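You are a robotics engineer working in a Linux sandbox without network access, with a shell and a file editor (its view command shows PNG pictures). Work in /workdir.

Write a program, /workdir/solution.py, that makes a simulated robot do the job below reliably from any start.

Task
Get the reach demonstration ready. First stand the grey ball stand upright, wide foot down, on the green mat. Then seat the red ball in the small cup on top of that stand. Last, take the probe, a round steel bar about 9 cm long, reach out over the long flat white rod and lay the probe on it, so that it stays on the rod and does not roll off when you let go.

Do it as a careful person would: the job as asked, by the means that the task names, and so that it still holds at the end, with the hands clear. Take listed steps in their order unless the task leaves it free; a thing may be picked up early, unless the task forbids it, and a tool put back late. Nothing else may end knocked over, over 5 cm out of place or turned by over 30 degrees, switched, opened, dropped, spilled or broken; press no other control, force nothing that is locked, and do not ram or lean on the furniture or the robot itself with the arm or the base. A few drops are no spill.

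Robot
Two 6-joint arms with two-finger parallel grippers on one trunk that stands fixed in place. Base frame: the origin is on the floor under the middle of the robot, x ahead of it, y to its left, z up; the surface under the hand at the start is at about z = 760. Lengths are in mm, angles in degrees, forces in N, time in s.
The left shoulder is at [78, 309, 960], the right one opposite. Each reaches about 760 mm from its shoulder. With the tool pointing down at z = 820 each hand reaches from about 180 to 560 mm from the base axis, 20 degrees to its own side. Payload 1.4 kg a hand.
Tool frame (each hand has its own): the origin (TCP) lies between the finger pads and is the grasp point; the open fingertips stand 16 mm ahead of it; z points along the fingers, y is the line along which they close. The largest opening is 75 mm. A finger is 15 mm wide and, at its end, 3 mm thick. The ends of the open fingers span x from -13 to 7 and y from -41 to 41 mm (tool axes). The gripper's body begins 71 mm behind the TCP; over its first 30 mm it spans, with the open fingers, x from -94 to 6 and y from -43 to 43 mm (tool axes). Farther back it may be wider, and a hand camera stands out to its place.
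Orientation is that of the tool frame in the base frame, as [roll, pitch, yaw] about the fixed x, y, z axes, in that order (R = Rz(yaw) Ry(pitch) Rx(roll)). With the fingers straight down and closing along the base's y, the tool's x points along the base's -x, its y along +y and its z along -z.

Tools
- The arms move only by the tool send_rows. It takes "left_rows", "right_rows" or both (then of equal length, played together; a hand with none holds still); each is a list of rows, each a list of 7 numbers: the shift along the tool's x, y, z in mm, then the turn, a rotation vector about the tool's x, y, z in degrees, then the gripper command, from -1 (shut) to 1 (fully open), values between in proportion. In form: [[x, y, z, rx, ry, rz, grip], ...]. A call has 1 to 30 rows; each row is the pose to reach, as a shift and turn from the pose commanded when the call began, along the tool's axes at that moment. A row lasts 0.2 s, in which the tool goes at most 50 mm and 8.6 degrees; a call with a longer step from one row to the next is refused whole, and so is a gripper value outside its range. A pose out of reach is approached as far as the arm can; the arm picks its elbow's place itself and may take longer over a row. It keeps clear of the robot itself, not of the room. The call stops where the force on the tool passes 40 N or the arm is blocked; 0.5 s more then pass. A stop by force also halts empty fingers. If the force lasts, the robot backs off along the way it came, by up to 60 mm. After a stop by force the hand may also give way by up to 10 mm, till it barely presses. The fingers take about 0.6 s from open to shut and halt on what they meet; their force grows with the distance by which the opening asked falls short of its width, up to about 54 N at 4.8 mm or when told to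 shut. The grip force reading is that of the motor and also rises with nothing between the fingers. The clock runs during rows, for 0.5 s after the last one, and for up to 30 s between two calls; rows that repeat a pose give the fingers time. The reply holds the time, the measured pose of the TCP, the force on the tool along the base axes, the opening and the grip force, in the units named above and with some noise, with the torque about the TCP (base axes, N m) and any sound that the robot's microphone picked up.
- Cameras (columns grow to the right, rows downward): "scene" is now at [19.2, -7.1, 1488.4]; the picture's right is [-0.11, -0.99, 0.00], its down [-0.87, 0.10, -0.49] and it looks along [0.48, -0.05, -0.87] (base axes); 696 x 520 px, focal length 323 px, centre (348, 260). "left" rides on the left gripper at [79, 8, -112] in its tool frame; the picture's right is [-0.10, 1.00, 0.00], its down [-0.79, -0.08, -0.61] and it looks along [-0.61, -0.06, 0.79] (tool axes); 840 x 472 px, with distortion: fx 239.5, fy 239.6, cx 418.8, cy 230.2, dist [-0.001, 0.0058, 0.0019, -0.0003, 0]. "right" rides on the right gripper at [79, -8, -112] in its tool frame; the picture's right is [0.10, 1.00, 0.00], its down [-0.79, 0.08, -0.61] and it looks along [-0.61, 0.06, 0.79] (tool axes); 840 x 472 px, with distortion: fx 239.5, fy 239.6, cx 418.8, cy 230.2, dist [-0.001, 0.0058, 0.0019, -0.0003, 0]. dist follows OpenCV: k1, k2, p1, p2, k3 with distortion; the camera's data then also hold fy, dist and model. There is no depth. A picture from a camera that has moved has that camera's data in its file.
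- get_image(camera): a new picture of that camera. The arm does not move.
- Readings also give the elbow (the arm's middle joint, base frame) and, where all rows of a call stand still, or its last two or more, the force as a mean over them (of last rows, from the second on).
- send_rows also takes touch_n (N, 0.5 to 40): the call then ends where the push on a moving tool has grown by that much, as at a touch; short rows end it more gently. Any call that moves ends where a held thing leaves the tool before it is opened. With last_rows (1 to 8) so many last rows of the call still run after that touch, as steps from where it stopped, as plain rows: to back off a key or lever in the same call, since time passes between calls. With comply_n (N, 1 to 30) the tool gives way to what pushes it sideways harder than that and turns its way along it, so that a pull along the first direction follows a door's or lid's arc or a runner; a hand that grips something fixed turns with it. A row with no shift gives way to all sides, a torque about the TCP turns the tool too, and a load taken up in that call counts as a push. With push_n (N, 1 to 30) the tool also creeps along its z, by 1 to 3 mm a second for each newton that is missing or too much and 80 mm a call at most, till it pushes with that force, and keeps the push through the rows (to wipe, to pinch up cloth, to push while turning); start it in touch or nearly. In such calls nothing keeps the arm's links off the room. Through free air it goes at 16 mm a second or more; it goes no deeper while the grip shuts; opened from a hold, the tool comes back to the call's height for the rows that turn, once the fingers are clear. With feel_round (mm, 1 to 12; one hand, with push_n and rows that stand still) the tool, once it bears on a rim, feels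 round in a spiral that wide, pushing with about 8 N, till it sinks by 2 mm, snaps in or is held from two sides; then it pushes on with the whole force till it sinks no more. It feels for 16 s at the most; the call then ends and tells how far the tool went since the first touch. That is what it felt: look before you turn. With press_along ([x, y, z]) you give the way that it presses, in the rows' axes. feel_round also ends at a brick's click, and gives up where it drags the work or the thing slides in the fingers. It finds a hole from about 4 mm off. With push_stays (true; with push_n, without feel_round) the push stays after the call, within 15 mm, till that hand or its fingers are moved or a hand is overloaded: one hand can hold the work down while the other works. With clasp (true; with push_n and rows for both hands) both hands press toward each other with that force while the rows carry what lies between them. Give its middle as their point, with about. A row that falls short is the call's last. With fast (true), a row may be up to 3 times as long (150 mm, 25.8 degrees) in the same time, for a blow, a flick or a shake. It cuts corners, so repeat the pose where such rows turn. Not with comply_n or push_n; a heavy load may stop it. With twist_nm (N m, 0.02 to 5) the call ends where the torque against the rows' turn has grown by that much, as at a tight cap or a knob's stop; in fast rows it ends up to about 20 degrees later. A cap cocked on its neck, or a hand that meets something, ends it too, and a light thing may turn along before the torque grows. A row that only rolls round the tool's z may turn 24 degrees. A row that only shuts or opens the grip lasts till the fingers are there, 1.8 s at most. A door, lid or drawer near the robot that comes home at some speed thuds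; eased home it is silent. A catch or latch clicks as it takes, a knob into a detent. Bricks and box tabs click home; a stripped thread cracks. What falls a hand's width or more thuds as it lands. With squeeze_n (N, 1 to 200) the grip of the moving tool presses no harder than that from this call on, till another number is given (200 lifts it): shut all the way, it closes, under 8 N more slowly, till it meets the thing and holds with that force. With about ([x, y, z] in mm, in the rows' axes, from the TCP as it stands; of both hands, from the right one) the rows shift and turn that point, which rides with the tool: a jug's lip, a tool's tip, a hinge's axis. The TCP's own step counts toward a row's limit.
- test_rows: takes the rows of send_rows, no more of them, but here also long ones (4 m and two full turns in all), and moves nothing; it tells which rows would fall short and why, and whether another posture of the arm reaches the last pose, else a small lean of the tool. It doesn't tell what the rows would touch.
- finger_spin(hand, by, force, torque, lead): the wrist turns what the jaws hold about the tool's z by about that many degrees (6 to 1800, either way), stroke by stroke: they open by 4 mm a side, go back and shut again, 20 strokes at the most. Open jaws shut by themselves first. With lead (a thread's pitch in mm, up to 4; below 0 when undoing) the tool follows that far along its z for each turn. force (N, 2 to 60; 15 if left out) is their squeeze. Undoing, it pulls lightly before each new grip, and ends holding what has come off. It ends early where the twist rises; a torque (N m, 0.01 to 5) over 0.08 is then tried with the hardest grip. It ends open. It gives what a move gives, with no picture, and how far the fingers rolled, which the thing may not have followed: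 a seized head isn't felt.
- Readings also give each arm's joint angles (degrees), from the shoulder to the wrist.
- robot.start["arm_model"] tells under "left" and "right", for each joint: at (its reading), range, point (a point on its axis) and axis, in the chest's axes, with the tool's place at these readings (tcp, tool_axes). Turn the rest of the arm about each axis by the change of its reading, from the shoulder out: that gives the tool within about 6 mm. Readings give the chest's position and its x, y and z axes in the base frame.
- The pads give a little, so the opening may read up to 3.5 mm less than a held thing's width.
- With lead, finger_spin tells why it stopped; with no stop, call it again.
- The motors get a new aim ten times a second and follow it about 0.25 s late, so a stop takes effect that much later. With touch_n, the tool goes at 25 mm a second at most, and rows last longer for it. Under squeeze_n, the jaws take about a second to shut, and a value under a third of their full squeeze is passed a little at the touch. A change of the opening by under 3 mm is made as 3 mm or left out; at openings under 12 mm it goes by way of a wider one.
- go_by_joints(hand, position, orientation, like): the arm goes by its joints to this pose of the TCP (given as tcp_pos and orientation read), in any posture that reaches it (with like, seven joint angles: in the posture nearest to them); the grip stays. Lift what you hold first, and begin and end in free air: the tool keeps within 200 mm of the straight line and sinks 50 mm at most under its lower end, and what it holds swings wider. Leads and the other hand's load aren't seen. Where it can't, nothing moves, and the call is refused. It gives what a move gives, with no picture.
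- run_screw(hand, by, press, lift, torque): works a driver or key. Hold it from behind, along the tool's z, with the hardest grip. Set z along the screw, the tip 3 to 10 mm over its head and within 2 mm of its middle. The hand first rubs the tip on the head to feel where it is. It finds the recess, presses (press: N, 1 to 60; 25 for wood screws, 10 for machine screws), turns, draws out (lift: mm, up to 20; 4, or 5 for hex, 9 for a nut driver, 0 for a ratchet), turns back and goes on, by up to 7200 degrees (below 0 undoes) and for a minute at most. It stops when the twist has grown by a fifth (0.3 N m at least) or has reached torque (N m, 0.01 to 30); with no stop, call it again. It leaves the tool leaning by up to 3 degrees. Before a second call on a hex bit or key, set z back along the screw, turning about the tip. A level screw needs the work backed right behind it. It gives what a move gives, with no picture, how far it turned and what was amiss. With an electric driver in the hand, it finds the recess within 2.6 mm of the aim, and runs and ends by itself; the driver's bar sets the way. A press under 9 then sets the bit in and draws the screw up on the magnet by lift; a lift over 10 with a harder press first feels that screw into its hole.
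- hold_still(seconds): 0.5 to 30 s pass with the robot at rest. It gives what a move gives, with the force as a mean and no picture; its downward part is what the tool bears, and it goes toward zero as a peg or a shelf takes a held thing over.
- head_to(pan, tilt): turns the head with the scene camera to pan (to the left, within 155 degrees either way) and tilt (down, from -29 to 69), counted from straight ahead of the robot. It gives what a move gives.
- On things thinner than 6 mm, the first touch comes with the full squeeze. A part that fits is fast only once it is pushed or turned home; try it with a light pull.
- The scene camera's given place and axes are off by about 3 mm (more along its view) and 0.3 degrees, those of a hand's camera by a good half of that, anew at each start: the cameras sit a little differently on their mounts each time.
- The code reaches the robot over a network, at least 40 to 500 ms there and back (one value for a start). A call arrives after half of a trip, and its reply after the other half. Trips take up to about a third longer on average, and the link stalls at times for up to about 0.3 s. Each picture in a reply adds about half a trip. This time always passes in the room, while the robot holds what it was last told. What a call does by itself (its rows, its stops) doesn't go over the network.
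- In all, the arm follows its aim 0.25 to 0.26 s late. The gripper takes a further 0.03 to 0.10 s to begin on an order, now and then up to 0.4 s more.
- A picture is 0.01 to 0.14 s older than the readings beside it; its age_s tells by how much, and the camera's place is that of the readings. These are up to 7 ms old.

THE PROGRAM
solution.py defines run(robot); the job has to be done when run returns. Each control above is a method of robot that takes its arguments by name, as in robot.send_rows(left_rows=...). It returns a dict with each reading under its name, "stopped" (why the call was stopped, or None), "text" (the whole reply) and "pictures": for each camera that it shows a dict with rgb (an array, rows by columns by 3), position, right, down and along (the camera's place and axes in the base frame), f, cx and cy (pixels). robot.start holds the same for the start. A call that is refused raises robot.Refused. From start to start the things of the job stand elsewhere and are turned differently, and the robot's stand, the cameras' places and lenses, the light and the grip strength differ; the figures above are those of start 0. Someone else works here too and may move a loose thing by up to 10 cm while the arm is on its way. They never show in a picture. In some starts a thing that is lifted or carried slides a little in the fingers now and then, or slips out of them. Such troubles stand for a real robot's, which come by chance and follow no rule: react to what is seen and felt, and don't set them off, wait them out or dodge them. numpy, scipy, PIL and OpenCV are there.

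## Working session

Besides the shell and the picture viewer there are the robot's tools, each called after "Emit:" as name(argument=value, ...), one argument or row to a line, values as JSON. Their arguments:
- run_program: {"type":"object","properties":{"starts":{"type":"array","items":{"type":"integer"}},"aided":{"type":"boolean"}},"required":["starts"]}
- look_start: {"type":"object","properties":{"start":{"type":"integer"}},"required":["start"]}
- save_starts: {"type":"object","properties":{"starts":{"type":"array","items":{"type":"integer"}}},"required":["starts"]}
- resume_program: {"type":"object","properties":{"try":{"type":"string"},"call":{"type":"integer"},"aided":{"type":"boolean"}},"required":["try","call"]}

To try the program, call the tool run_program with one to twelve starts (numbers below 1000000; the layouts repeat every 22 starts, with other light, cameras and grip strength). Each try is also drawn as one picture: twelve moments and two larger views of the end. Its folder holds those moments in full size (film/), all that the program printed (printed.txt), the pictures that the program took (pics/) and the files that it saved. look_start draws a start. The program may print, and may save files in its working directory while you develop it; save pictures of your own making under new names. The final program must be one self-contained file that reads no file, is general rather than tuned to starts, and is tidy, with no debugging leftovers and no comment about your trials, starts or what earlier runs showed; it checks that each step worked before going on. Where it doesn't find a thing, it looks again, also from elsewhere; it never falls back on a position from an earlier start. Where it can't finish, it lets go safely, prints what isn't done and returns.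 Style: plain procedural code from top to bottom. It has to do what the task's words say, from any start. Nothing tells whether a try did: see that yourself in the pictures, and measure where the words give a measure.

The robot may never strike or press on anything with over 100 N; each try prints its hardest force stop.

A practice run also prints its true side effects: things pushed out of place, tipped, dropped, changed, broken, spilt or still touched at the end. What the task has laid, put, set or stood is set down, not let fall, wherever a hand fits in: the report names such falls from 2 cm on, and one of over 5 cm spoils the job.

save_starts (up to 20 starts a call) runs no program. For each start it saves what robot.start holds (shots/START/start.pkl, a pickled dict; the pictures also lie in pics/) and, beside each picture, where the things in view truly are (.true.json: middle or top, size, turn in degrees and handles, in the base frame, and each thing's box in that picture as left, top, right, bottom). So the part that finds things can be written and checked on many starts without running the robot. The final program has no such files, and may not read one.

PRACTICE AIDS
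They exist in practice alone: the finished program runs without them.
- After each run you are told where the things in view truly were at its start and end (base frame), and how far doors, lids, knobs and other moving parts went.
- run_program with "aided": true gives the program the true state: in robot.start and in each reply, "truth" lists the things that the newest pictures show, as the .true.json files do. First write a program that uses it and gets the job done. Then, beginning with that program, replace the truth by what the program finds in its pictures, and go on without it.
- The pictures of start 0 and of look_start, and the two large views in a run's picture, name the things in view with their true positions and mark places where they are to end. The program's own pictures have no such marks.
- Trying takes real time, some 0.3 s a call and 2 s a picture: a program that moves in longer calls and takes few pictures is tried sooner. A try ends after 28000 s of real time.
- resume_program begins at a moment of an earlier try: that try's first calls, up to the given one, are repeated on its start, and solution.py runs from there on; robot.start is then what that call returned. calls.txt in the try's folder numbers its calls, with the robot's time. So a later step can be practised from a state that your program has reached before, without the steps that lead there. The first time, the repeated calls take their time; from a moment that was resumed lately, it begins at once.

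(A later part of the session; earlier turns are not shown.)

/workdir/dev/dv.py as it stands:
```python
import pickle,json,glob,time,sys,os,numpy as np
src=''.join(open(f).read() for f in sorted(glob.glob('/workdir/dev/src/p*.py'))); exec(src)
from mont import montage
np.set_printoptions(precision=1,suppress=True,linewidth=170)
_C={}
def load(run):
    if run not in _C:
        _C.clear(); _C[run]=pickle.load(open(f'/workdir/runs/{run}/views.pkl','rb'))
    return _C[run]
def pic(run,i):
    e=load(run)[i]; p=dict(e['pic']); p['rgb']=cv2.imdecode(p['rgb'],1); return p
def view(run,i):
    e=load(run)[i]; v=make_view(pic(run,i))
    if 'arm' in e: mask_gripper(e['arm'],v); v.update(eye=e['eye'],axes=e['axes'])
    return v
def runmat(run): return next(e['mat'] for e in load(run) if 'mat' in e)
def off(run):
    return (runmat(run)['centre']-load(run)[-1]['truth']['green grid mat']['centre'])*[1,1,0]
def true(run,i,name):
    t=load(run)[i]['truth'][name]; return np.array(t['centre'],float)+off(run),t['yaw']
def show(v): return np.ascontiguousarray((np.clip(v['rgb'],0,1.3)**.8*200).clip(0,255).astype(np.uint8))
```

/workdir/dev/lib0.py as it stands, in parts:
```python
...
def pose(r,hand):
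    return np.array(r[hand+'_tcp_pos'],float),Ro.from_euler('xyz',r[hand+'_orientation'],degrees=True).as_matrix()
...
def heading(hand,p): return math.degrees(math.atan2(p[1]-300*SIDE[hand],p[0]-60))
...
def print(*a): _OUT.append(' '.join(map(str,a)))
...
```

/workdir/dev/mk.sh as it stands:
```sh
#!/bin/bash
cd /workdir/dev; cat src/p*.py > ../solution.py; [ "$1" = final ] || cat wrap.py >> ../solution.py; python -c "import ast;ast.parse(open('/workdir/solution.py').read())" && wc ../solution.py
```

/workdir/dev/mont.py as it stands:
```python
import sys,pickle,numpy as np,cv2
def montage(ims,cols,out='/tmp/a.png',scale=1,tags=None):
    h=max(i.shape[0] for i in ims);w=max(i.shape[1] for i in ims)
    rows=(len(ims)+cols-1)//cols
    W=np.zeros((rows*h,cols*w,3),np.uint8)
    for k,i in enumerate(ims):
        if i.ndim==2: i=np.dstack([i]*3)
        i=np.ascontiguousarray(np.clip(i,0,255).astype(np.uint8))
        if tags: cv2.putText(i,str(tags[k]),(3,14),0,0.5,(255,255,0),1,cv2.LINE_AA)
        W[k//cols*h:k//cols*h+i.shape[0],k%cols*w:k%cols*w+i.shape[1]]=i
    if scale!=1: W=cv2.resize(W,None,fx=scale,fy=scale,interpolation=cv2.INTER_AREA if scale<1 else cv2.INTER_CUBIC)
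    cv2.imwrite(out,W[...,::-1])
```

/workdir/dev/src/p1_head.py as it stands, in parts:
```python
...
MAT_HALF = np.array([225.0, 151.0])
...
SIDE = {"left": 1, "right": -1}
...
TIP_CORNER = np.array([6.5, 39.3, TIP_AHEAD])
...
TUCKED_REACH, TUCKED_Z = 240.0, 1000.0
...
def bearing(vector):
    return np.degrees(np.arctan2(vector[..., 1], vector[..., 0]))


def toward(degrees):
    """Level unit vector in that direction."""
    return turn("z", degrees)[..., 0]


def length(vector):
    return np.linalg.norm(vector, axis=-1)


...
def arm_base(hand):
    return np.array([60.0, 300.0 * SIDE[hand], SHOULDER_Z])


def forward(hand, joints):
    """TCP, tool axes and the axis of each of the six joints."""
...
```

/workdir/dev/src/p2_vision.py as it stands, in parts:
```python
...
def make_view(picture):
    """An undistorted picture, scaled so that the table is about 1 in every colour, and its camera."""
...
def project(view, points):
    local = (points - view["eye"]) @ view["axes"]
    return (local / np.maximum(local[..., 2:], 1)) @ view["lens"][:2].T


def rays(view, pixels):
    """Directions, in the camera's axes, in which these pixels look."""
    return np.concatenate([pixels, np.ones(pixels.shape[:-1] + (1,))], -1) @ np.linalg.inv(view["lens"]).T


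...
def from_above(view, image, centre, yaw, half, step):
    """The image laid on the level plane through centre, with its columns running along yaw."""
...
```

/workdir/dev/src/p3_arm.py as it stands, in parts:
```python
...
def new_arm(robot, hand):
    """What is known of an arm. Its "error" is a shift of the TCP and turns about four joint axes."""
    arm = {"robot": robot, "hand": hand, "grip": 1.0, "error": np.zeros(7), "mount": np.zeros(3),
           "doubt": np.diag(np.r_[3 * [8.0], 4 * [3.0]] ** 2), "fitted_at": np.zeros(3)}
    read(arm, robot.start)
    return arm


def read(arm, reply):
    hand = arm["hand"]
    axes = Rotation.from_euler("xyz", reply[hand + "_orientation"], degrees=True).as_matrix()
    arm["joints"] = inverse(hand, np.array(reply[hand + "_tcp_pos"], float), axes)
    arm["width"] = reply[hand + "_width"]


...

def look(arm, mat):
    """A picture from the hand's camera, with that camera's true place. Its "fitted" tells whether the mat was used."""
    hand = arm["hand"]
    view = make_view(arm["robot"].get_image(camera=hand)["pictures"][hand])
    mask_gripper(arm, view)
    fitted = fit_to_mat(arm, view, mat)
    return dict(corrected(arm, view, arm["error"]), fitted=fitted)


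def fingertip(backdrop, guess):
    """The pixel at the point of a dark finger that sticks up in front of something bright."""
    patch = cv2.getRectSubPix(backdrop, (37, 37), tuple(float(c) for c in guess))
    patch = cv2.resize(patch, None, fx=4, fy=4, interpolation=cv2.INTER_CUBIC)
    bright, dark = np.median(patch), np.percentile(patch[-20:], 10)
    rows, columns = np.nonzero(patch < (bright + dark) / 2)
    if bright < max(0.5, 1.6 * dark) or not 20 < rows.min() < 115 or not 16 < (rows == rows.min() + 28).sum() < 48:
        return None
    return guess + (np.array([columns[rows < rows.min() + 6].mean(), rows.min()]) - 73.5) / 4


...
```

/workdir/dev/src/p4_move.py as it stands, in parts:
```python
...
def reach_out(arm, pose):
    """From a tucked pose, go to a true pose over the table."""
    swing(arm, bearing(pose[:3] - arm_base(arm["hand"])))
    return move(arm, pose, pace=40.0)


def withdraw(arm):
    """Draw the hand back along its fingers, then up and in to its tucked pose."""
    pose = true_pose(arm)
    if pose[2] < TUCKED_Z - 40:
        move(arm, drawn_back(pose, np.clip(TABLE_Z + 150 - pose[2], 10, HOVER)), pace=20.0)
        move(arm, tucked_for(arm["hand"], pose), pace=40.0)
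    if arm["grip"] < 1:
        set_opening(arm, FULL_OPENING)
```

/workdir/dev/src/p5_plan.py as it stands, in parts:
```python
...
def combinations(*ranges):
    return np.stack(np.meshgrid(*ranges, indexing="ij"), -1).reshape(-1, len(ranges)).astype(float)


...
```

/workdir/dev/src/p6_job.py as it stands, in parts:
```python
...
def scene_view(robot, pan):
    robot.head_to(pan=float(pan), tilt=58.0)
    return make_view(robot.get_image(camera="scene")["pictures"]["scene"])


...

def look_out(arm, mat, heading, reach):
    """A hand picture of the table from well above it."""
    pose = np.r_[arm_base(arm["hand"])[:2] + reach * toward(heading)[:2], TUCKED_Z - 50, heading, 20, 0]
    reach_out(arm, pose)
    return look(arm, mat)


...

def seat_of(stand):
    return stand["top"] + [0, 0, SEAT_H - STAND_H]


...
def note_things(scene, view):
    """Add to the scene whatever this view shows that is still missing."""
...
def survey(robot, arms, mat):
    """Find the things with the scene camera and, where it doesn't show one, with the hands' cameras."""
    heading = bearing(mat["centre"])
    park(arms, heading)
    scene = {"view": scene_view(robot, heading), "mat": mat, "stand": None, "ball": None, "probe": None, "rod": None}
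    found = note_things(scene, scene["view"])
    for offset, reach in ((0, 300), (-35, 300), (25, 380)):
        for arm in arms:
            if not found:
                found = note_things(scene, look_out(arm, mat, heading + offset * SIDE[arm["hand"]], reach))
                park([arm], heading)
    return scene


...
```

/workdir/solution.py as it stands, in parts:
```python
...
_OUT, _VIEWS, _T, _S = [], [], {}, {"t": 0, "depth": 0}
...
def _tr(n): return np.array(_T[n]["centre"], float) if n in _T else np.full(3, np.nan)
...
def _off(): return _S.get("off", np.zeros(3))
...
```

View /tmp/a.png

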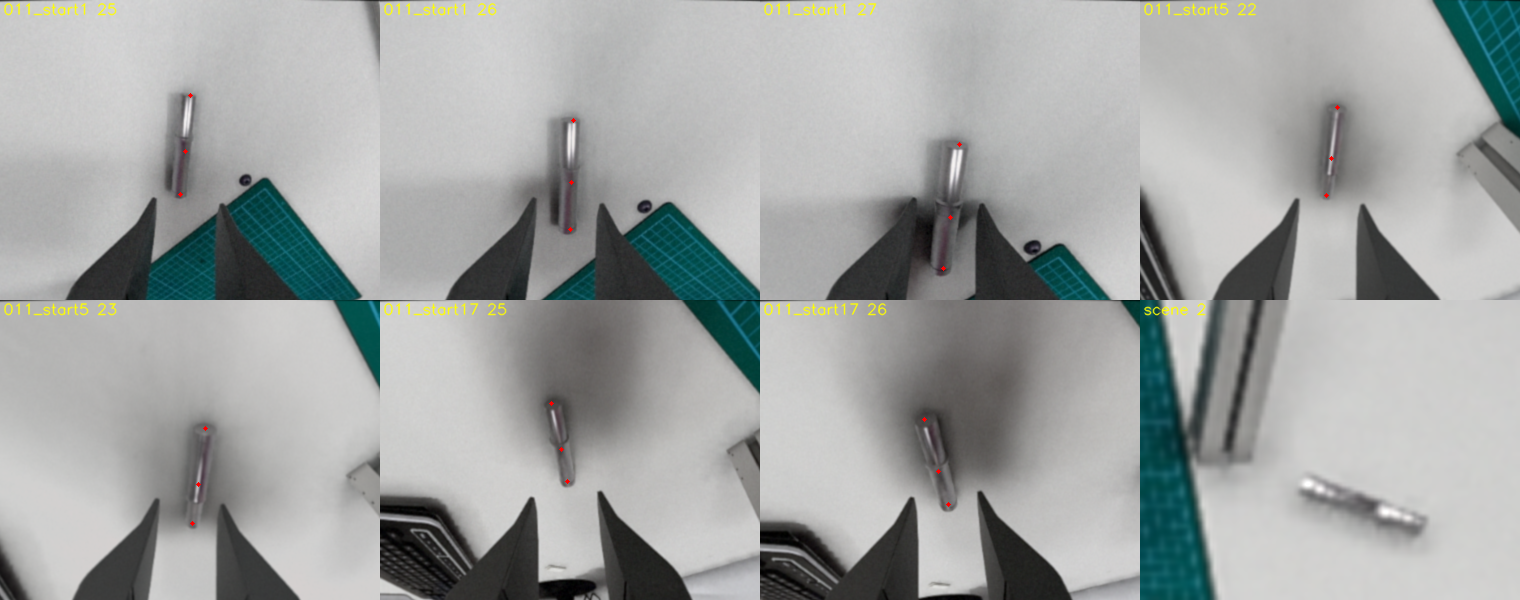

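```bash
cd /workdir/dev; cat > a9.py <<'E'
from dv import *
ims=[];tags=[]
for run,I in (('011_start1',(25,26,27)),('011_start5',(22,23)),('011_start17',(25,26))):
    for i in I:
        v=view(run,i); c,y=true(run,i,'steel probe')
        flat,_=from_above(v,v['rgb'],c,y,(62,24),1/3); im=np.ascontiguousarray((flat.clip(0,1.3)**.8*200).clip(0,255).astype(np.uint8))
        for a in (-44,0,44): 
            for b in (-8,8): cv2.circle(im,(186+3*a,72+3*b),1,(255,0,0),-1)
        ims.append(im);tags.append(f'{run} {i}')
ims.append(ims[0]*0);tags.append('')
for run,I in (('011_start5',(2,4,5)),('011_start17',(2,3,4,5,7,8,9,10,11))):
    for i in I:
        v=make_view(pic(run,i)); ims.append(cv2.resize(show(v)[165:237,325:512],None,fx=2,fy=2,interpolation=cv2.INTER_CUBIC)); tags.append(f"{run} {i} {load(run)[i]['cam']}")
montage(ims,4,tags=tags)
E
python a9.py
```

```text
(no output)
```

View /tmp/a.png

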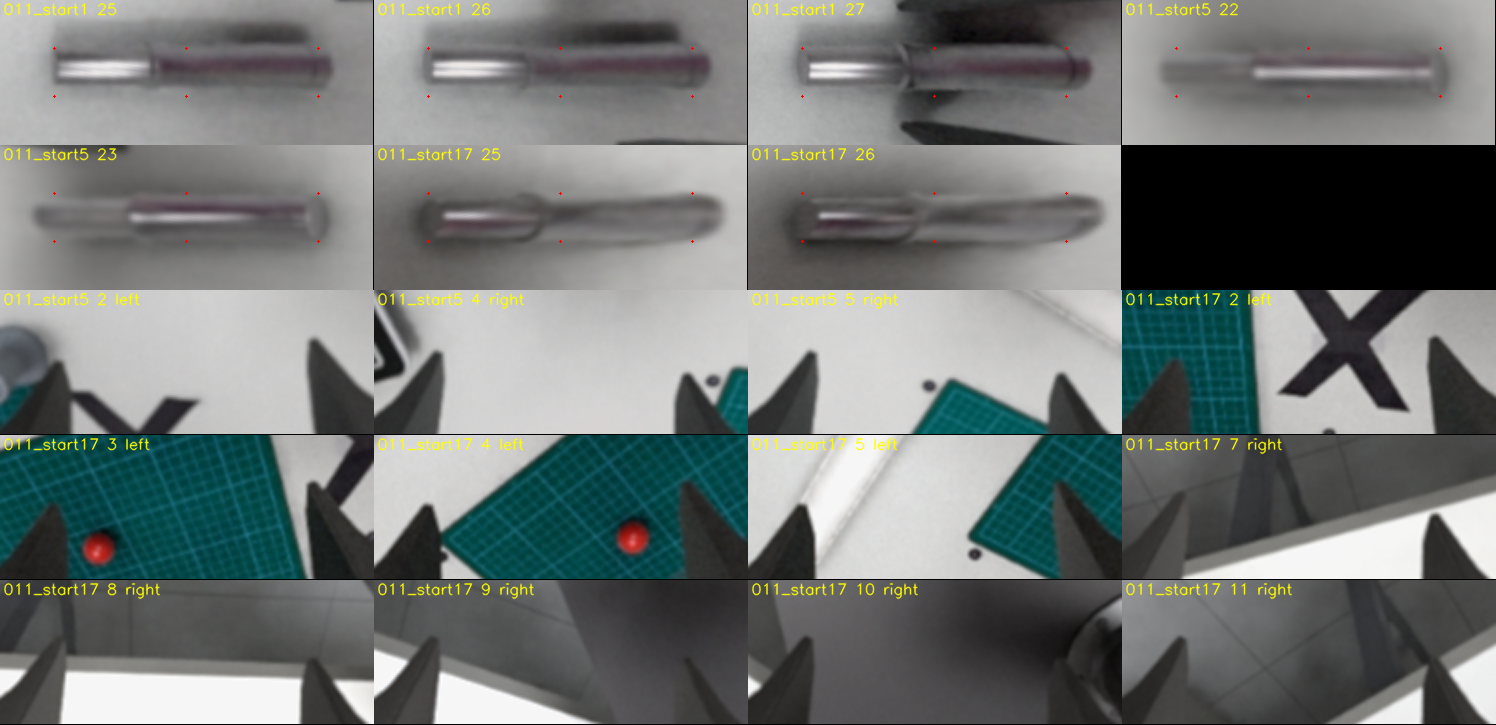

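```bash
cd /workdir/dev; python - <<'E'
s=open('src/p3_arm.py').read()
s=s[:s.index('def fingertip')]+'''def fingertip(arm, view, side):
    """The direction, in the tool's axes, in which an open fingertip shows against a plain bright ground."""
    place, axes, _ = forward(arm["hand"], arm["joints"])
    guess = project(view, place + axes @ (TIP_CORNER * [1, side, 1]))
    patch = cv2.getRectSubPix(view["rgb"][..., 0].copy(), (37, 37), tuple(guess.tolist()))
    patch = cv2.resize(patch, None, fx=4, fy=4, interpolation=cv2.INTER_CUBIC)
    bright, dark = np.median(patch), np.percentile(patch[-20:], 10)
    rows, columns = np.nonzero(patch < (bright + dark) / 2)
    if bright < max(0.5, 1.7 * dark) or not 20 < rows.min() < 115:
        return None
    apex = np.array([columns[rows < rows.min() + 6].mean(), rows.min()])
    y, x = np.indices(patch.shape)
    ground = np.abs(x - apex[0]) > 22 + 0.9 * (y - apex[1]) - 100 * (y < apex[1] - 10)
    if patch[ground & (y < apex[1] + 36)].min() < 0.75 * bright:
        return None
    return rays(view, guess + (apex - 73.5) / 4) @ view["axes"].T @ axes


def find_mount(arm, view, tips):
    """How far the camera sits from its given place on the hand, judged by the directions of both fingertips."""
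    place, axes, _ = forward(arm["hand"], arm["joints"])
    across = {side: np.eye(3) - np.outer(way, way) / (way @ way) for side, way in tips.items()}
    miss = [across[side] @ (TIP_CORNER * [1, side, 1] - (view["eye"] - place) @ axes) for side in tips]
    return np.linalg.solve(sum(across.values()) + 0.005 * np.eye(3), sum(miss))


'''
s=s.replace('''def look(arm, mat):
    """A picture from the hand's camera, with that camera's true place. Its "fitted" tells whether the mat was used."""
    hand = arm["hand"]
    view = make_view(arm["robot"].get_image(camera=hand)["pictures"][hand])
''','''def take_picture(robot, camera):
    return make_view(robot.get_image(camera=camera)["pictures"][camera])


def look(arm, mat):
    """A picture from the hand's camera, with that camera's true place. Its "fitted" tells whether the mat was used."""
    view = take_picture(arm["robot"], arm["hand"])
''')
open('src/p3_arm.py','w').write(s)
s=open('src/p6_job.py').read()
s=s.replace('''    return make_view(robot.get_image(camera="scene")["pictures"]["scene"])''','''    return take_picture(robot, "scene")''')
old=s[s.index('def look_out'):s.index('def seat_of')]
new='''def overlook(arm, heading, reach):
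    """Hold the hand well above the table, looking out along that heading."""
    reach_out(arm, np.r_[arm_base(arm["hand"])[:2] + reach * toward(heading)[:2], TUCKED_Z - 40, heading, 20, 0])


def calibrate(arm, mat):
    """Find the camera's place on the hand, then the arm's error. Tells whether the mat could be fitted."""
    hand, tips = arm["hand"], {}
    near_end = mat["centre"] - MAT_HALF[0] * toward(bearing(mat["centre"])) - arm_base(hand)
    for reach, offset in combinations((220, 330), (45, 30, 15, 0, -15)):
        overlook(arm, bearing(near_end) + offset * SIDE[hand], reach)
        view = take_picture(arm["robot"], hand)
        seen = {side: fingertip(arm, view, side) for side in (1, -1)}
        tips.update({side: way for side, way in seen.items() if way is not None})
        if len(tips) == 2:
            arm["mount"] = find_mount(arm, view, tips)
            break
    for offset in (0, 12, -12):
        overlook(arm, bearing(near_end) + offset, min(length(near_end[:2]), 420))
        if look(arm, mat)["fitted"]:
            return True
    return False


'''
s=s.replace(old,new)
s=s.replace('''                found = note_things(scene, look_out(arm, mat, heading + offset * SIDE[arm["hand"]], reach))
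''','''                overlook(arm, heading + offset * SIDE[arm["hand"]], reach)
                found = note_things(scene, look(arm, mat))
''')
open('src/p6_job.py','w').write(s)
s=open('src/p4_move.py').read()
s=s.replace("    if pose[2] < TUCKED_Z - 40:","    if pose[2] < TUCKED_Z - 70:")
open('src/p4_move.py','w').write(s)
E
cat > t_mount.py <<'E'
from dv import *
class R: pass
def tipsof(r,p,h):
    rb=R(); rb.start=r; arm=new_arm(rb,h); v=make_view(p); t={s:fingertip(arm,v,s) for s in (1,-1)}; return arm,v,{s:w for s,w in t.items() if w is not None}
for run in ('011_start1','011_start2','011_start5','011_start17'):
    for h in SIDE:
        T={1:[],-1:[]}
        for i,e in enumerate(load(run)):
            if e['cam']==h and e['r'][h+'_width']>74:
                arm,v,t=tipsof(e['r'],pic(run,i),h)
                for s in t: T[s].append(t[s])
        M=np.array([find_mount(arm,v,{1:a,-1:b}) for a in T[1] for b in T[-1]])
        print(run,h,len(T[1]),len(T[-1]),*([M.mean(0),np.ptp(M,axis=0)] if len(M) else []))
for h in SIDE:
    M=[]
    for s in range(22):
        d=pickle.load(open(f'../shots/{s}/start.pkl','rb')); arm,v,t=tipsof(d,d['pictures'][h],h)
        if len(t)==2: M.append(find_mount(arm,v,t))
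    M=np.array(M); print(h,len(M),M.mean(0),M.std(0),abs(M).max(0))
E
python t_mount.py
```

```text
011_start1 left 1 1 [0.2 0.8 0.8] [0. 0. 0.]
011_start1 right 2 1 [1.7 1.5 2.7] [0.1 0.1 0.3]
011_start2 left 1 2 [ 6.5 -3.2 -9.9] [ 6.5  4.9 19.1]
011_start2 right 3 1 [2.7 0.1 1.7] [0.3 0.1 0.5]
011_start5 left 1 3 [-0.1  0.2 -1.3] [0.5 0.1 0.2]
011_start5 right 1 1 [ 4.3 -0.7 -0.8] [0. 0. 0.]
011_start17 left 0 1
011_start17 right 1 1 [1.7 1.3 0.6] [0. 0. 0.]
left 11 [0.4 0.3 0.4] [1.9 0.9 1.5] [3.6 1.6 3.6]
right 7 [ 0.6 -0.3  1.1] [1.4 0.6 0.9] [2.6 1.3 2.7]
```

```bash
cd /workdir/dev; cat > a10.py <<'E'
from dv import *
class R: pass
run='011_start2'; h='left'
for i,e in enumerate(load(run)):
    if e['cam']==h:
        rb=R(); rb.start=e['r']; arm=new_arm(rb,h); v=make_view(pic(run,i)); print(i,e['r']['left_width'],[None if w is None else (100*w/w[2]) for w in (fingertip(arm,v,s) for s in (1,-1))])
        print('   ',np.round(v['rgb'][190:215:3,340:372:3,0],1).min(1))
E
python a10.py
```

```text
2 74.9 [array([-59. ,  24.9, 100. ]), array([-59.2, -36.6, 100. ])]
    [0.9 0.9 0.9 0.9 0.9 0.9 0.3 0.1 0.1]
3 74.9 [None, array([-52.8, -27.7, 100. ])]
    [1.  0.9 0.3 0.  0.  0.  0.1 0.1 0.1]
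```

```bash
cd /workdir/dev; python - <<'E'
s=open('src/p6_job.py').read()
old=s[s.index('def calibrate'):s.index('    for offset in (0, 12, -12):')]
new='''def calibrate(arm, mat):
    """Find the camera's place on the hand, then the arm's error. Tells whether the mat could be fitted.

    A fingertip counts as found once two pictures agree on it.
    """
    hand, sightings, tips = arm["hand"], [], {}
    near_end = mat["centre"] - MAT_HALF[0] * toward(bearing(mat["centre"])) - arm_base(hand)
    for reach, offset in combinations((220, 300, 380), (50, 35, 20, 5, -10)):
        overlook(arm, bearing(near_end) + offset * SIDE[hand], reach)
        view = take_picture(arm["robot"], hand)
        for side in (1, -1):
            way = fingertip(arm, view, side)
            if way is not None:
                tips.update({side: (way + earlier) / 2 for earlier in sightings if length(way - earlier) < 0.004})
                sightings.append(way)
        if len(tips) == 2:
            arm["mount"] = find_mount(arm, view, tips)
            break
'''
s=s.replace(old,new)
open('src/p6_job.py','w').write(s)
E
cat > cheat.py <<'E'

_fp = find_probe
def find_probe(view, mat, near, within):
    _fp(view, mat, near, within)
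    return {"centre": _tr("steel probe") + _off(), "yaw": _T["steel probe"]["yaw"] % 180, "score": 1} if "steel probe" in _T else None
E
./mk.sh; cat cheat.py >> ../solution.py
```

```text
 1209  7682 58833 ../solution.py
```

Emit:
run_program(
  starts=[2,3,19,21],
  aided=true,
)

```text
start 2: the program ran to its end; ended at 400 s after 237 calls; force stops 0; side effects: none; picture: runs/012_start2/film.png
truly, at the start (base frame, mm): grey ball stand middle [439.0, 100.0, 793.0], turned -90.0 degrees; green grid mat middle [686.0, -40.0, 761.0], turned -90.0 degrees; red ball middle [591.0, 70.0, 775.0], turned -172.0 degrees; ball stand cup top [437.0, 100.0, 819.0], turned -90.0 degrees; steel probe middle [658.0, -302.0, 768.0], turned 60.0 degrees; white rod middle [307.0, -132.0, 764.0], turned -100.0 degrees; blue cube middle [570.0, 550.0, 775.0], turned -79.0 degrees; yellow cube middle [590.0, 605.0, 775.0], turned -88.0 degrees; red cube middle [570.0, 660.0, 775.0], turned -97.0 degrees; esc key middle [457.0, -499.0, 793.0], slid to -0.0 (shut 0.0, open 3.0); yellow wiping cloth middle [297.0, 818.0, 761.0], its own corners [[166.0, 935.0, 761.0], [178.0, 696.0, 762.0], [420.0, 706.0, 761.0], [408.0, 945.0, 761.0]], 100% lying open; media web key middle [485.0, -490.0, 793.0], slid to -0.0 (shut 0.0, open 1.0); grave key middle [437.0, -509.0, 791.0], slid to -0.0 (shut 0.0, open 3.0); yellow ball middle [653.0, 430.0, 777.0], turned -90.0 degrees; black ball tray middle [650.0, 430.0, 771.0], turned -86.0 degrees; aluminium profile post middle [728.0, -214.0, 840.0], turned -88.0 degrees
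truly, at the end (base frame, mm): grey ball stand middle [510.0, -24.0, 794.0], turned -105.0 degrees; green grid mat middle [686.0, -40.0, 761.0], turned -90.0 degrees; red ball middle [510.0, -24.0, 834.0], turned -176.0 degrees; ball stand cup top [510.0, -24.0, 820.0], turned -105.0 degrees; steel probe middle [642.0, -291.0, 768.0], turned 59.0 degrees; white rod middle [307.0, -132.0, 764.0], turned -100.0 degrees; ctrl key middle [371.0, -547.0, 785.0], slid to -0.0 (shut 0.0, open 3.0); fn key middle [383.0, -571.0, 785.0], slid to -0.0 (shut 0.0, open 3.0); shift key middle [392.0, -545.0, 787.0], slid to -0.0 (shut 0.0, open 3.0); caps key middle [406.0, -532.0, 788.0], slid to -0.0 (shut 0.0, open 3.0); alt key middle [394.0, -592.0, 785.0], slid to -0.0 (shut 0.0, open 3.0); letter z key middle [405.0, -573.0, 787.0], slid to -0.0 (shut 0.0, open 3.0); letter a key middle [418.0, -556.0, 788.0], slid to -0.0 (shut 0.0, open 3.0); tab key middle [422.0, -522.0, 790.0], slid to -0.0 (shut 0.0, open 3.0); letter x key middle [414.0, -590.0, 787.0], slid to -0.0 (shut 0.0, open 3.0); letter s key middle [427.0, -573.0, 788.0], slid to -0.0 (shut 0.0, open 3.0)
truly, parts that move: esc key slides from 0 (shut) to 3 (open) mm: -0 at the start, -0 to -0 on the way, -0 at the end; media web key slides from 0 (shut) to 1 (open) mm: -0 at the start, -0 to -0 on the way, -0 at the end; grave key slides from 0 (shut) to 3 (open) mm: -0 at the start, -0 to -0 on the way, -0 at the end; ctrl key slides from 0 (shut) to 3 (open) mm: -0 at the start, -0 to -0 on the way, -0 at the end; fn key slides from 0 (shut) to 3 (open) mm: -0 at the start, -0 to -0 on the way, -0 at the end; shift key slides from 0 (shut) to 3 (open) mm: -0 at the start, -0 to -0 on the way, -0 at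 the end; caps key slides from 0 (shut) to 3 (open) mm: -0 at the start, -0 to -0 on the way, -0 at the end; alt key slides from 0 (shut) to 3 (open) mm: -0 at the start, -0 to -0 on the way, -0 at the end
Not done.
t 400.3 pics 51 tries 6 stops 0

start 3: the program ran to its end; ended at 320 s after 202 calls; force stops 0; side effects: none; picture: runs/012_start3/film.png
truly, at the start (base frame, mm): grey ball stand middle [439.0, 150.0, 793.0], turned -90.0 degrees; green grid mat middle [686.0, 10.0, 761.0], turned -90.0 degrees; red ball middle [566.0, -56.0, 775.0], turned -89.0 degrees; ball stand cup top [437.0, 150.0, 819.0], turned -90.0 degrees; steel probe middle [495.0, -187.0, 768.0], turned -161.0 degrees; white rod middle [264.0, -149.0, 764.0], turned -85.0 degrees; esc key middle [457.0, -449.0, 793.0], slid to -0.0 (shut 0.0, open 3.0); grave key middle [437.0, -459.0, 791.0], slid to -0.0 (shut 0.0, open 3.0); media web key middle [485.0, -440.0, 793.0], slid to -0.0 (shut 0.0, open 1.0); tab key middle [422.0, -472.0, 790.0], slid to -0.0 (shut 0.0, open 3.0); caps key middle [406.0, -482.0, 788.0], slid to -0.0 (shut 0.0, open 3.0); one key middle [446.0, -476.0, 791.0], slid to -0.0 (shut 0.0, open 3.0); media mail key middle [493.0, -457.0, 793.0], slid to -0.0 (shut 0.0, open 1.0); shift key middle [392.0, -495.0, 787.0], slid to -0.0 (shut 0.0, open 3.0); ctrl key middle [371.0, -497.0, 785.0], slid to -0.0 (shut 0.0, open 3.0); letter q key middle [433.0, -493.0, 790.0], slid to -0.0 (shut 0.0, open 3.0)
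truly, at the end (base frame, mm): grey ball stand middle [511.0, 64.0, 794.0], turned -51.0 degrees; green grid mat middle [686.0, 10.0, 761.0], turned -90.0 degrees; red ball middle [511.0, 64.0, 834.0], turned -69.0 degrees; ball stand cup top [511.0, 64.0, 820.0], turned -51.0 degrees; steel probe middle [502.0, -207.0, 768.0], turned -161.0 degrees; white rod middle [264.0, -149.0, 764.0], turned -85.0 degrees; ctrl key middle [371.0, -497.0, 785.0], slid to -0.0 (shut 0.0, open 3.0); fn key middle [383.0, -521.0, 785.0], slid to -0.0 (shut 0.0, open 3.0); shift key middle [392.0, -495.0, 787.0], slid to -0.0 (shut 0.0, open 3.0); alt key middle [394.0, -542.0, 785.0], slid to -0.0 (shut 0.0, open 3.0); letter z key middle [405.0, -523.0, 787.0], slid to -0.0 (shut 0.0, open 3.0); caps key middle [406.0, -482.0, 788.0], slid to -0.0 (shut 0.0, open 3.0); letter x key middle [414.0, -540.0, 787.0], slid to -0.0 (shut 0.0, open 3.0); letter a key middle [418.0, -506.0, 788.0], slid to -0.0 (shut 0.0, open 3.0); tab key middle [422.0, -472.0, 790.0], slid to -0.0 (shut 0.0, open 3.0); letter s key middle [427.0, -523.0, 788.0], slid to -0.0 (shut 0.0, open 3.0)
truly, parts that move: esc key slides from 0 (shut) to 3 (open) mm: -0 at the start, -0 to -0 on the way, -0 at the end; grave key slides from 0 (shut) to 3 (open) mm: -0 at the start, -0 to -0 on the way, -0 at the end; media web key slides from 0 (shut) to 1 (open) mm: -0 at the start, -0 to -0 on the way, -0 at the end; tab key slides from 0 (shut) to 3 (open) mm: -0 at the start, -0 to -0 on the way, -0 at the end; caps key slides from 0 (shut) to 3 (open) mm: -0 at the start, -0 to -0 on the way, -0 at the end; one key slides from 0 (shut) to 3 (open) mm: -0 at the start, -0 to -0 on the way, -0 at the end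; media mail key slides from 0 (shut) to 1 (open) mm: -0 at the start, -0 to -0 on the way, -0 at the end; shift key slides from 0 (shut) to 3 (open) mm: -0 at the start, -0 to -0 on the way, -0 at the end
Not done.
t 319.5 pics 47 tries 6 stops 0

start 19: the program ran to its end; ended at 286 s after 197 calls; force stops 0; side effects: none; picture: runs/012_start19/film.png
truly, at the start (base frame, mm): grey ball stand middle [204.0, 487.0, 793.0], turned -45.0 degrees; green grid mat middle [478.0, 563.0, 761.0], turned -45.0 degrees; red ball middle [310.0, 507.0, 775.0], turned 70.0 degrees; steel probe middle [530.0, 177.0, 768.0], turned -16.0 degrees; white rod middle [331.0, 222.0, 764.0], turned 124.0 degrees; paper letter x middle [220.0, 625.0, 762.0], turned -45.0 degrees; aluminium profile post middle [631.0, 470.0, 840.0], turned -43.0 degrees; black notched shim middle [476.0, 616.0, 764.0], turned -45.0 degrees; ctrl key middle [614.0, -18.0, 785.0], slid to -0.0 (shut 0.0, open 3.0); caps key middle [629.0, 17.0, 788.0], slid to -0.0 (shut 0.0, open 3.0); shift key middle [627.0, -2.0, 787.0], slid to -0.0 (shut 0.0, open 3.0); tab key middle [632.0, 36.0, 790.0], slid to -0.0 (shut 0.0, open 3.0); black notched shim middle [535.0, 675.0, 764.0], turned -45.0 degrees; grave key middle [634.0, 55.0, 791.0], slid to -0.0 (shut 0.0, open 3.0); esc key middle [641.0, 76.0, 793.0], slid to -0.0 (shut 0.0, open 3.0); fn key middle [639.0, -26.0, 785.0], slid to -0.0 (shut 0.0, open 3.0)
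truly, at the end (base frame, mm): grey ball stand middle [130.0, 546.0, 791.0], turned -41.0 degrees; green grid mat middle [478.0, 563.0, 761.0], turned -45.0 degrees; red ball middle [310.0, 507.0, 775.0], turned 70.0 degrees; steel probe middle [530.0, 177.0, 768.0], turned -16.0 degrees; white rod middle [331.0, 222.0, 764.0], turned 124.0 degrees; paper letter x middle [220.0, 625.0, 762.0], turned -45.0 degrees; blue cube middle [-21.0, 898.0, 775.0], turned -34.0 degrees; blue ball middle [156.0, 849.0, 777.0], turned -45.0 degrees; yellow ball middle [122.0, 872.0, 777.0], turned -45.0 degrees; black ball tray middle [120.0, 870.0, 771.0], turned -41.0 degrees
truly, parts that move: ctrl key slides from 0 (shut) to 3 (open) mm: -0 at the start, -0 to -0 on the way, -0 at the end; caps key slides from 0 (shut) to 3 (open) mm: -0 at the start, -0 to -0 on the way, -0 at the end; shift key slides from 0 (shut) to 3 (open) mm: -0 at the start, -0 to -0 on the way, -0 at the end; tab key slides from 0 (shut) to 3 (open) mm: -0 at the start, -0 to -0 on the way, -0 at the end; grave key slides from 0 (shut) to 3 (open) mm: -0 at the start, -0 to -0 on the way, -0 at the end; esc key slides from 0 (shut) to 3 (open) mm: -0 at the start, -0 to -0 on the way, -0 at the end; fn key slides from 0 (shut) to 3 (open) mm: -0 at the start, -0 to -0 on the way, -0 at the end; media web key slides from 0 (shut) to 1 (open) mm: -0 at the start, -0 to -0 on the way, -0 at the end
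Not done.
t 286.0 pics 51 tries 2 stops 0

start 21: the program ran to its end; ended at 531 s after 268 calls; force stops 0; side effects: none; picture: runs/012_start21/film.png
truly, at the start (base frame, mm): grey ball stand middle [389.0, 250.0, 793.0], turned -90.0 degrees; green grid mat middle [636.0, 110.0, 761.0], turned -90.0 degrees; red ball middle [575.0, 102.0, 775.0], turned 179.0 degrees; ball stand cup top [387.0, 250.0, 819.0], turned -90.0 degrees; steel probe middle [525.0, -188.0, 768.0], turned -68.0 degrees; white rod middle [212.0, -3.0, 764.0], turned 84.0 degrees; paper letter x middle [498.0, 337.0, 762.0], turned -90.0 degrees; esc key middle [407.0, -349.0, 793.0], slid to -0.0 (shut 0.0, open 3.0); grave key middle [387.0, -359.0, 791.0], slid to -0.0 (shut 0.0, open 3.0); media web key middle [435.0, -340.0, 793.0], slid to -0.0 (shut 0.0, open 1.0); tab key middle [372.0, -372.0, 790.0], slid to -0.0 (shut 0.0, open 3.0); caps key middle [356.0, -382.0, 788.0], slid to -0.0 (shut 0.0, open 3.0); one key middle [396.0, -376.0, 791.0], slid to -0.0 (shut 0.0, open 3.0); media mail key middle [443.0, -357.0, 793.0], slid to -0.0 (shut 0.0, open 1.0); ctrl key middle [321.0, -397.0, 785.0], slid to -0.0 (shut 0.0, open 3.0); shift key middle [342.0, -395.0, 787.0], slid to -0.0 (shut 0.0, open 3.0)
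truly, at the end (base frame, mm): grey ball stand middle [457.0, 27.0, 794.0], turned -150.0 degrees; green grid mat middle [636.0, 110.0, 761.0], turned -90.0 degrees; red ball middle [457.0, 27.0, 834.0], turned 152.0 degrees; ball stand cup top [457.0, 27.0, 820.0], turned -150.0 degrees; steel probe middle [506.0, -203.0, 768.0], turned -68.0 degrees; white rod middle [212.0, -3.0, 764.0], turned 84.0 degrees; fn key middle [333.0, -421.0, 785.0], slid to -0.0 (shut 0.0, open 3.0); alt key middle [344.0, -442.0, 785.0], slid to -0.0 (shut 0.0, open 3.0); ctrl key middle [321.0, -397.0, 785.0], slid to -0.0 (shut 0.0, open 3.0); letter z key middle [355.0, -423.0, 787.0], slid to -0.0 (shut 0.0, open 3.0); letter x key middle [364.0, -440.0, 787.0], slid to -0.0 (shut 0.0, open 3.0); shift key middle [342.0, -395.0, 787.0], slid to -0.0 (shut 0.0, open 3.0); letter c key middle [373.0, -457.0, 787.0], slid to -0.0 (shut 0.0, open 3.0); letter v key middle [381.0, -474.0, 787.0], slid to -0.0 (shut 0.0, open 3.0); space key middle [379.0, -512.0, 785.0], slid to -0.0 (shut 0.0, open 3.0); letter a key middle [368.0, -406.0, 788.0], slid to -0.0 (shut 0.0, open 3.0)
truly, parts that move: esc key slides from 0 (shut) to 3 (open) mm: -0 at the start, -0 to -0 on the way, -0 at the end; grave key slides from 0 (shut) to 3 (open) mm: -0 at the start, -0 to -0 on the way, -0 at the end; media web key slides from 0 (shut) to 1 (open) mm: -0 at the start, -0 to -0 on the way, -0 at the end; tab key slides from 0 (shut) to 3 (open) mm: -0 at the start, -0 to -0 on the way, -0 at the end; caps key slides from 0 (shut) to 3 (open) mm: -0 at the start, -0 to -0 on the way, -0 at the end; one key slides from 0 (shut) to 3 (open) mm: -0 at the start, -0 to -0 on the way, -0 at the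 end; media mail key slides from 0 (shut) to 1 (open) mm: -0 at the start, -0 to -0 on the way, -0 at the end; ctrl key slides from 0 (shut) to 3 (open) mm: -0 at the start, -0 to -0 on the way, -0 at the end
Not done.
t 530.6 pics 58 tries 6 stops 0
```

```bash
cd /workdir; echo == 3; awk '/CHOOSE/{n++} n==3' runs/012_start3/out.txt | cut -c1-150; for s in 2 21; do echo == $s;  awk '/CHOOSE/{n++} n==3' runs/012_start$s/out.txt | grep -E "CHOOSE|open|rod#|False" | cut -c1-150; done; echo == 19; grep -E "CHOOSE|stand#|mount|mat " runs/012_start19/out.txt | cut -c1-150 | head -20
```

```text
== 3
 116.0 CHOOSE right [568.8 -63.1 784.   15.   25.    0. ] [506.6  56.  841.   30.   45.    0. ]
 122.4   move True [532.  -73.  865.5  15.   25.    0. ] miss [-1.  -0.3  0.1] w 75.0
 123.4   open 55 -> 55.0 [531.5 -73.  865.4  15.   25.1   0. ]
 123.4 look#25 right True err [ 3.5 -3.8  3.2 -0.1 -1.7 -1.   0.3] sd [0.2 0.2 0.2] at [533.3 -75.6 864.3  14.9  25.1   0. ]
 123.4  ball#25 [570.9 -61.9 775.5] vs [1.  0.3 0.5]
 126.2   move True [548.7 -67.8 824.7  15.   25.    0. ] miss [-1.1 -0.4 -0.3] w 55.0
 126.2   settle True miss [-1.1 -0.4 -0.3] lead [ 0.9  1.1 -1.3 -1.8 -0.6  0.6]
 126.2 look#26 right True err [ 3.6 -3.6  3.2 -0.1 -1.7 -1.   0.3] sd [0.1 0.1 0.1] at [547.7 -68.  824.4  15.1  24.7  -0.1]
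 126.2  ball#26 [570.8 -62.  775.5] vs [0.8 0.2 0.5]
 129.1   move True [567. -63. 784.  15.  25.   0.] miss [-0.2 -0.1  1.1] w 55.0
 129.1   settle True miss [-0.2 -0.1  1.1] lead [-0.7  1.4 -1.8 -0.5  0.4  0.9]
 129.1 look#27 right True err [ 2.6 -1.5  2.9  0.  -1.7 -1.   0.5] sd [0.1 0.1 0.1] at [565.7 -61.1 784.8  15.3  25.    0.2]
 129.1  ball#27 [571.2 -61.6 775.5] vs [1.3 0.5 0.5]
 130.5   settle True miss [ 0.2 -0.1 -0.5] lead [-1.1  1.2 -1.5  0.7  0.2  0.9]
 130.5 look#28 right True err [ 2.5 -1.4  2.4  0.  -1.7 -0.9  0.5] sd [0.1 0.1 0.1] at [567.5 -62.7 782.9  15.   25.   -0.2]
 130.5  ball#28 [571.1 -61.8 775.5] vs [1.2 0.3 0.5]
 131.8   open 0 -> 23.1 [569.2 -63.  782.3  15.2  25.2  -0. ]
 133.4   move True [569.2 -63.  800.3  15.2  25.2  -0. ] miss [-1.9 -0.8 -4.6] w 23.1
 139.2   move True [506.6  56.  869.   30.   45.    0. ] miss [-1.3 -2.1 -4.2] w 23.1
 139.2 look#29 right True err [ 1.7 -2.8  3.9 -0.2 -1.4 -0.9  0.5] sd [0.2 0.2 0.2] at [504.4  52.6 866.2  29.6  43.9  -0.3]
 139.2  stand#29 [514.2  60.1 763. ] lean [0. 0.] 0.73 vs [1.3 1.2 0. ]
 139.2  held [-2.2  0.1 10.9] vs [ 3.4  2.3 -0.1]
 141.2   move True [506.3  55.5 850.   29.6  43.9  -0.3] miss [-1.9 -2.6 -3.1] w 23.1
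 143.6   settle True miss [-0.   0.8  0.2] lead [ 0.9 -1.  -0.3 -0.7  0.5  1. ]
 143.6 look#30 right True err [ 1.4 -2.9  3.8 -0.2 -1.5 -0.9  0.6] sd [0.2 0.1 0.2] at [506.   56.2 850.1  29.7  43.9  -0.3]
 143.6  stand#30 [514.2  60.5 763. ] lean [0. 0.] 0.72 vs [1.3 1.6 0. ]
 143.6  held [-1.3 -0.   9.3] vs [1.5 2.  0.3]
 146.3   settle True miss [ 0.1  0.1 -0.1] lead [ 0.8  1.2 -1.2  1.8  0.3 -0. ]
 146.3 look#31 right True err [ 0.8 -1.3  4.6 -0.1 -1.5 -0.8  0.6] sd [0.1 0.1 0.2] at [507.3  58.5 847.2  30.   44.   -0.3]
 146.3  stand#31 [513.8  60.5 763. ] lean [0. 0.] 0.68 vs [0.9 1.6 0. ]
 146.3  held [-0.9 -0.8  8.6] vs [1.5 1.3 0.7]
 146.3   settle True miss [-0.4  0.7  1. ] lead [ 0.8  1.2 -1.2  1.8  0.3 -0. ]
 148.3   move True [507.7  57.9 839.3  30.   44.   -0.3] miss [1.  0.3 2.6] w 23.1
 150.8   settle False miss [0.7 1.9 2. ] lead [ 0.4  1.8 -1.2  5.1  0.9  0.7]
 151.8   open 45 -> 45.1 [507.7  60.  837.8  30.3  44.3  -0.2]
 158.7   open 75.0 -> 75.0 [ 246.  -150.3 1000.2   38.8    0.     0.1]
 161.6  stand#32 [519.6  59.5 763. ] lean [0. 0.] 0.76 vs [4.7 1.6 0. ]
 161.6  seated True
 161.6  rod#32 [ 263.  -157.1  766. ] 95.2 0.6 vs [ 1.5 -5.1] 0.2
 161.6  probe#32 [ 499.7 -194.1  768. ] 22.0 0.57 vs [ 0.8 -0.9  0. ] 3.0
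== 2
 156.4 CHOOSE right [ 647.8 -308.9  781.3   60.    30.   -12. ] [307.8 -94.6 781.4  79.6  30.    0. ]
 164.7   open 38 -> 38.1 [ 611.1 -339.   856.8   60.1   30.1  -11.8]
 171.9   open 0 -> 14.7 [ 647.5 -309.8  781.9   59.7   29.9  -11.9]
 184.1  rod#35 None
 205.2   open 23 -> 22.8 [ 647.5 -309.8  783.3   59.8   29.8  -11.9]
 213.8   open 75.0 -> 74.5 [ 300.  -304.3 1000.7   -1.3    0.1    0.1]
 216.4  rod#36 [ 303.4 -118.8  766. ] 79.6 0.56 vs [-14.5  -2.5] -0.4
== 21
 216.2 CHOOSE right [ 528.5 -186.7  776.   112.     0.     0. ] [224.3 100.2 780.   85.2   0.    0. ]
 226.8   open 38 -> 38.1 [ 529.2 -187.4  866.5  111.7   -0.2    0. ]
 235.5   open 0 -> 15.0 [ 527.9 -186.9  776.8  111.9   -0.3   -0. ]
 250.9  rod#42 None
 278.5   open 23 -> 22.8 [ 523.5 -187.4  772.   111.9   -0.1    1.1]
 289.1   open 75.0 -> 75.1 [ 292.4 -244.5 1001.1   13.9    0.4   -0.3]
 292.1  rod#43 [216.7   9.3 766. ] 85.2 0.49 vs [-11.1   0.3] 1.2
== 19
   1.2 mat [439.8 524.8 763. ] 44.93 False off [-38.2 -38.2   0. ]
   6.7 mat [473.  558.9 763. ] 45.02 True off [-5.  -4.1  0. ]
  33.2 mount left [ 2.1  0.8 -1.8]
  53.9 mount right [ 0.7 -0.6  0.4]
  63.4  stand#15 [203.5 486.6 761.1] lean [-3.2 -4.8] 0.6 vs [ 3.   1.3 -0.9]
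  63.4 CHOOSE left [201.2 483.2 806.3 -30.    5.    0. ] [407.  371.6 808.2 -15.    5.    0. ]
  72.6  stand#16 None
  83.4  stand#17 None
  88.5  stand#18 None
  94.2  stand#19 None
 100.3  stand#20 None
 107.1  stand#21 None
 113.2  stand#22 None
 118.5  stand#23 None
 123.4  stand#24 None
 128.5  stand#25 None
 134.2  stand#26 None
 140.3  stand#27 None
 146.8  stand#28 None
 152.8  stand#29 None
```

```bash
cd /workdir/dev; grep -h "rod#.*None" ../runs/012_start3/out.txt; cat > a11.py <<'E'
from dv import *
ims=[];tags=[]
for run,i in (('012_start2',35),('012_start21',42),('012_start19',17),('012_start19',18)):
    v=view(run,i); im=show(v)
    c,y=true(run,i,'white rod')
    if '19' not in run:
      for a in range(-220,221,20):
        for b in (-20,20):
            p=project(v,np.r_[c[:2],768]+a*toward(y)+b*toward(y+90))
            if abs(p).max()<2000: cv2.circle(im,tuple(np.round(p).astype(int)),1,(255,0,0),-1)
    ims.append(im);tags.append(f'{run} {i}')
montage(ims,2,tags=tags)
E
python a11.py
```

```text
 187.0  rod#36 None
 238.6  rod#41 None
 292.0  rod#46 None
```

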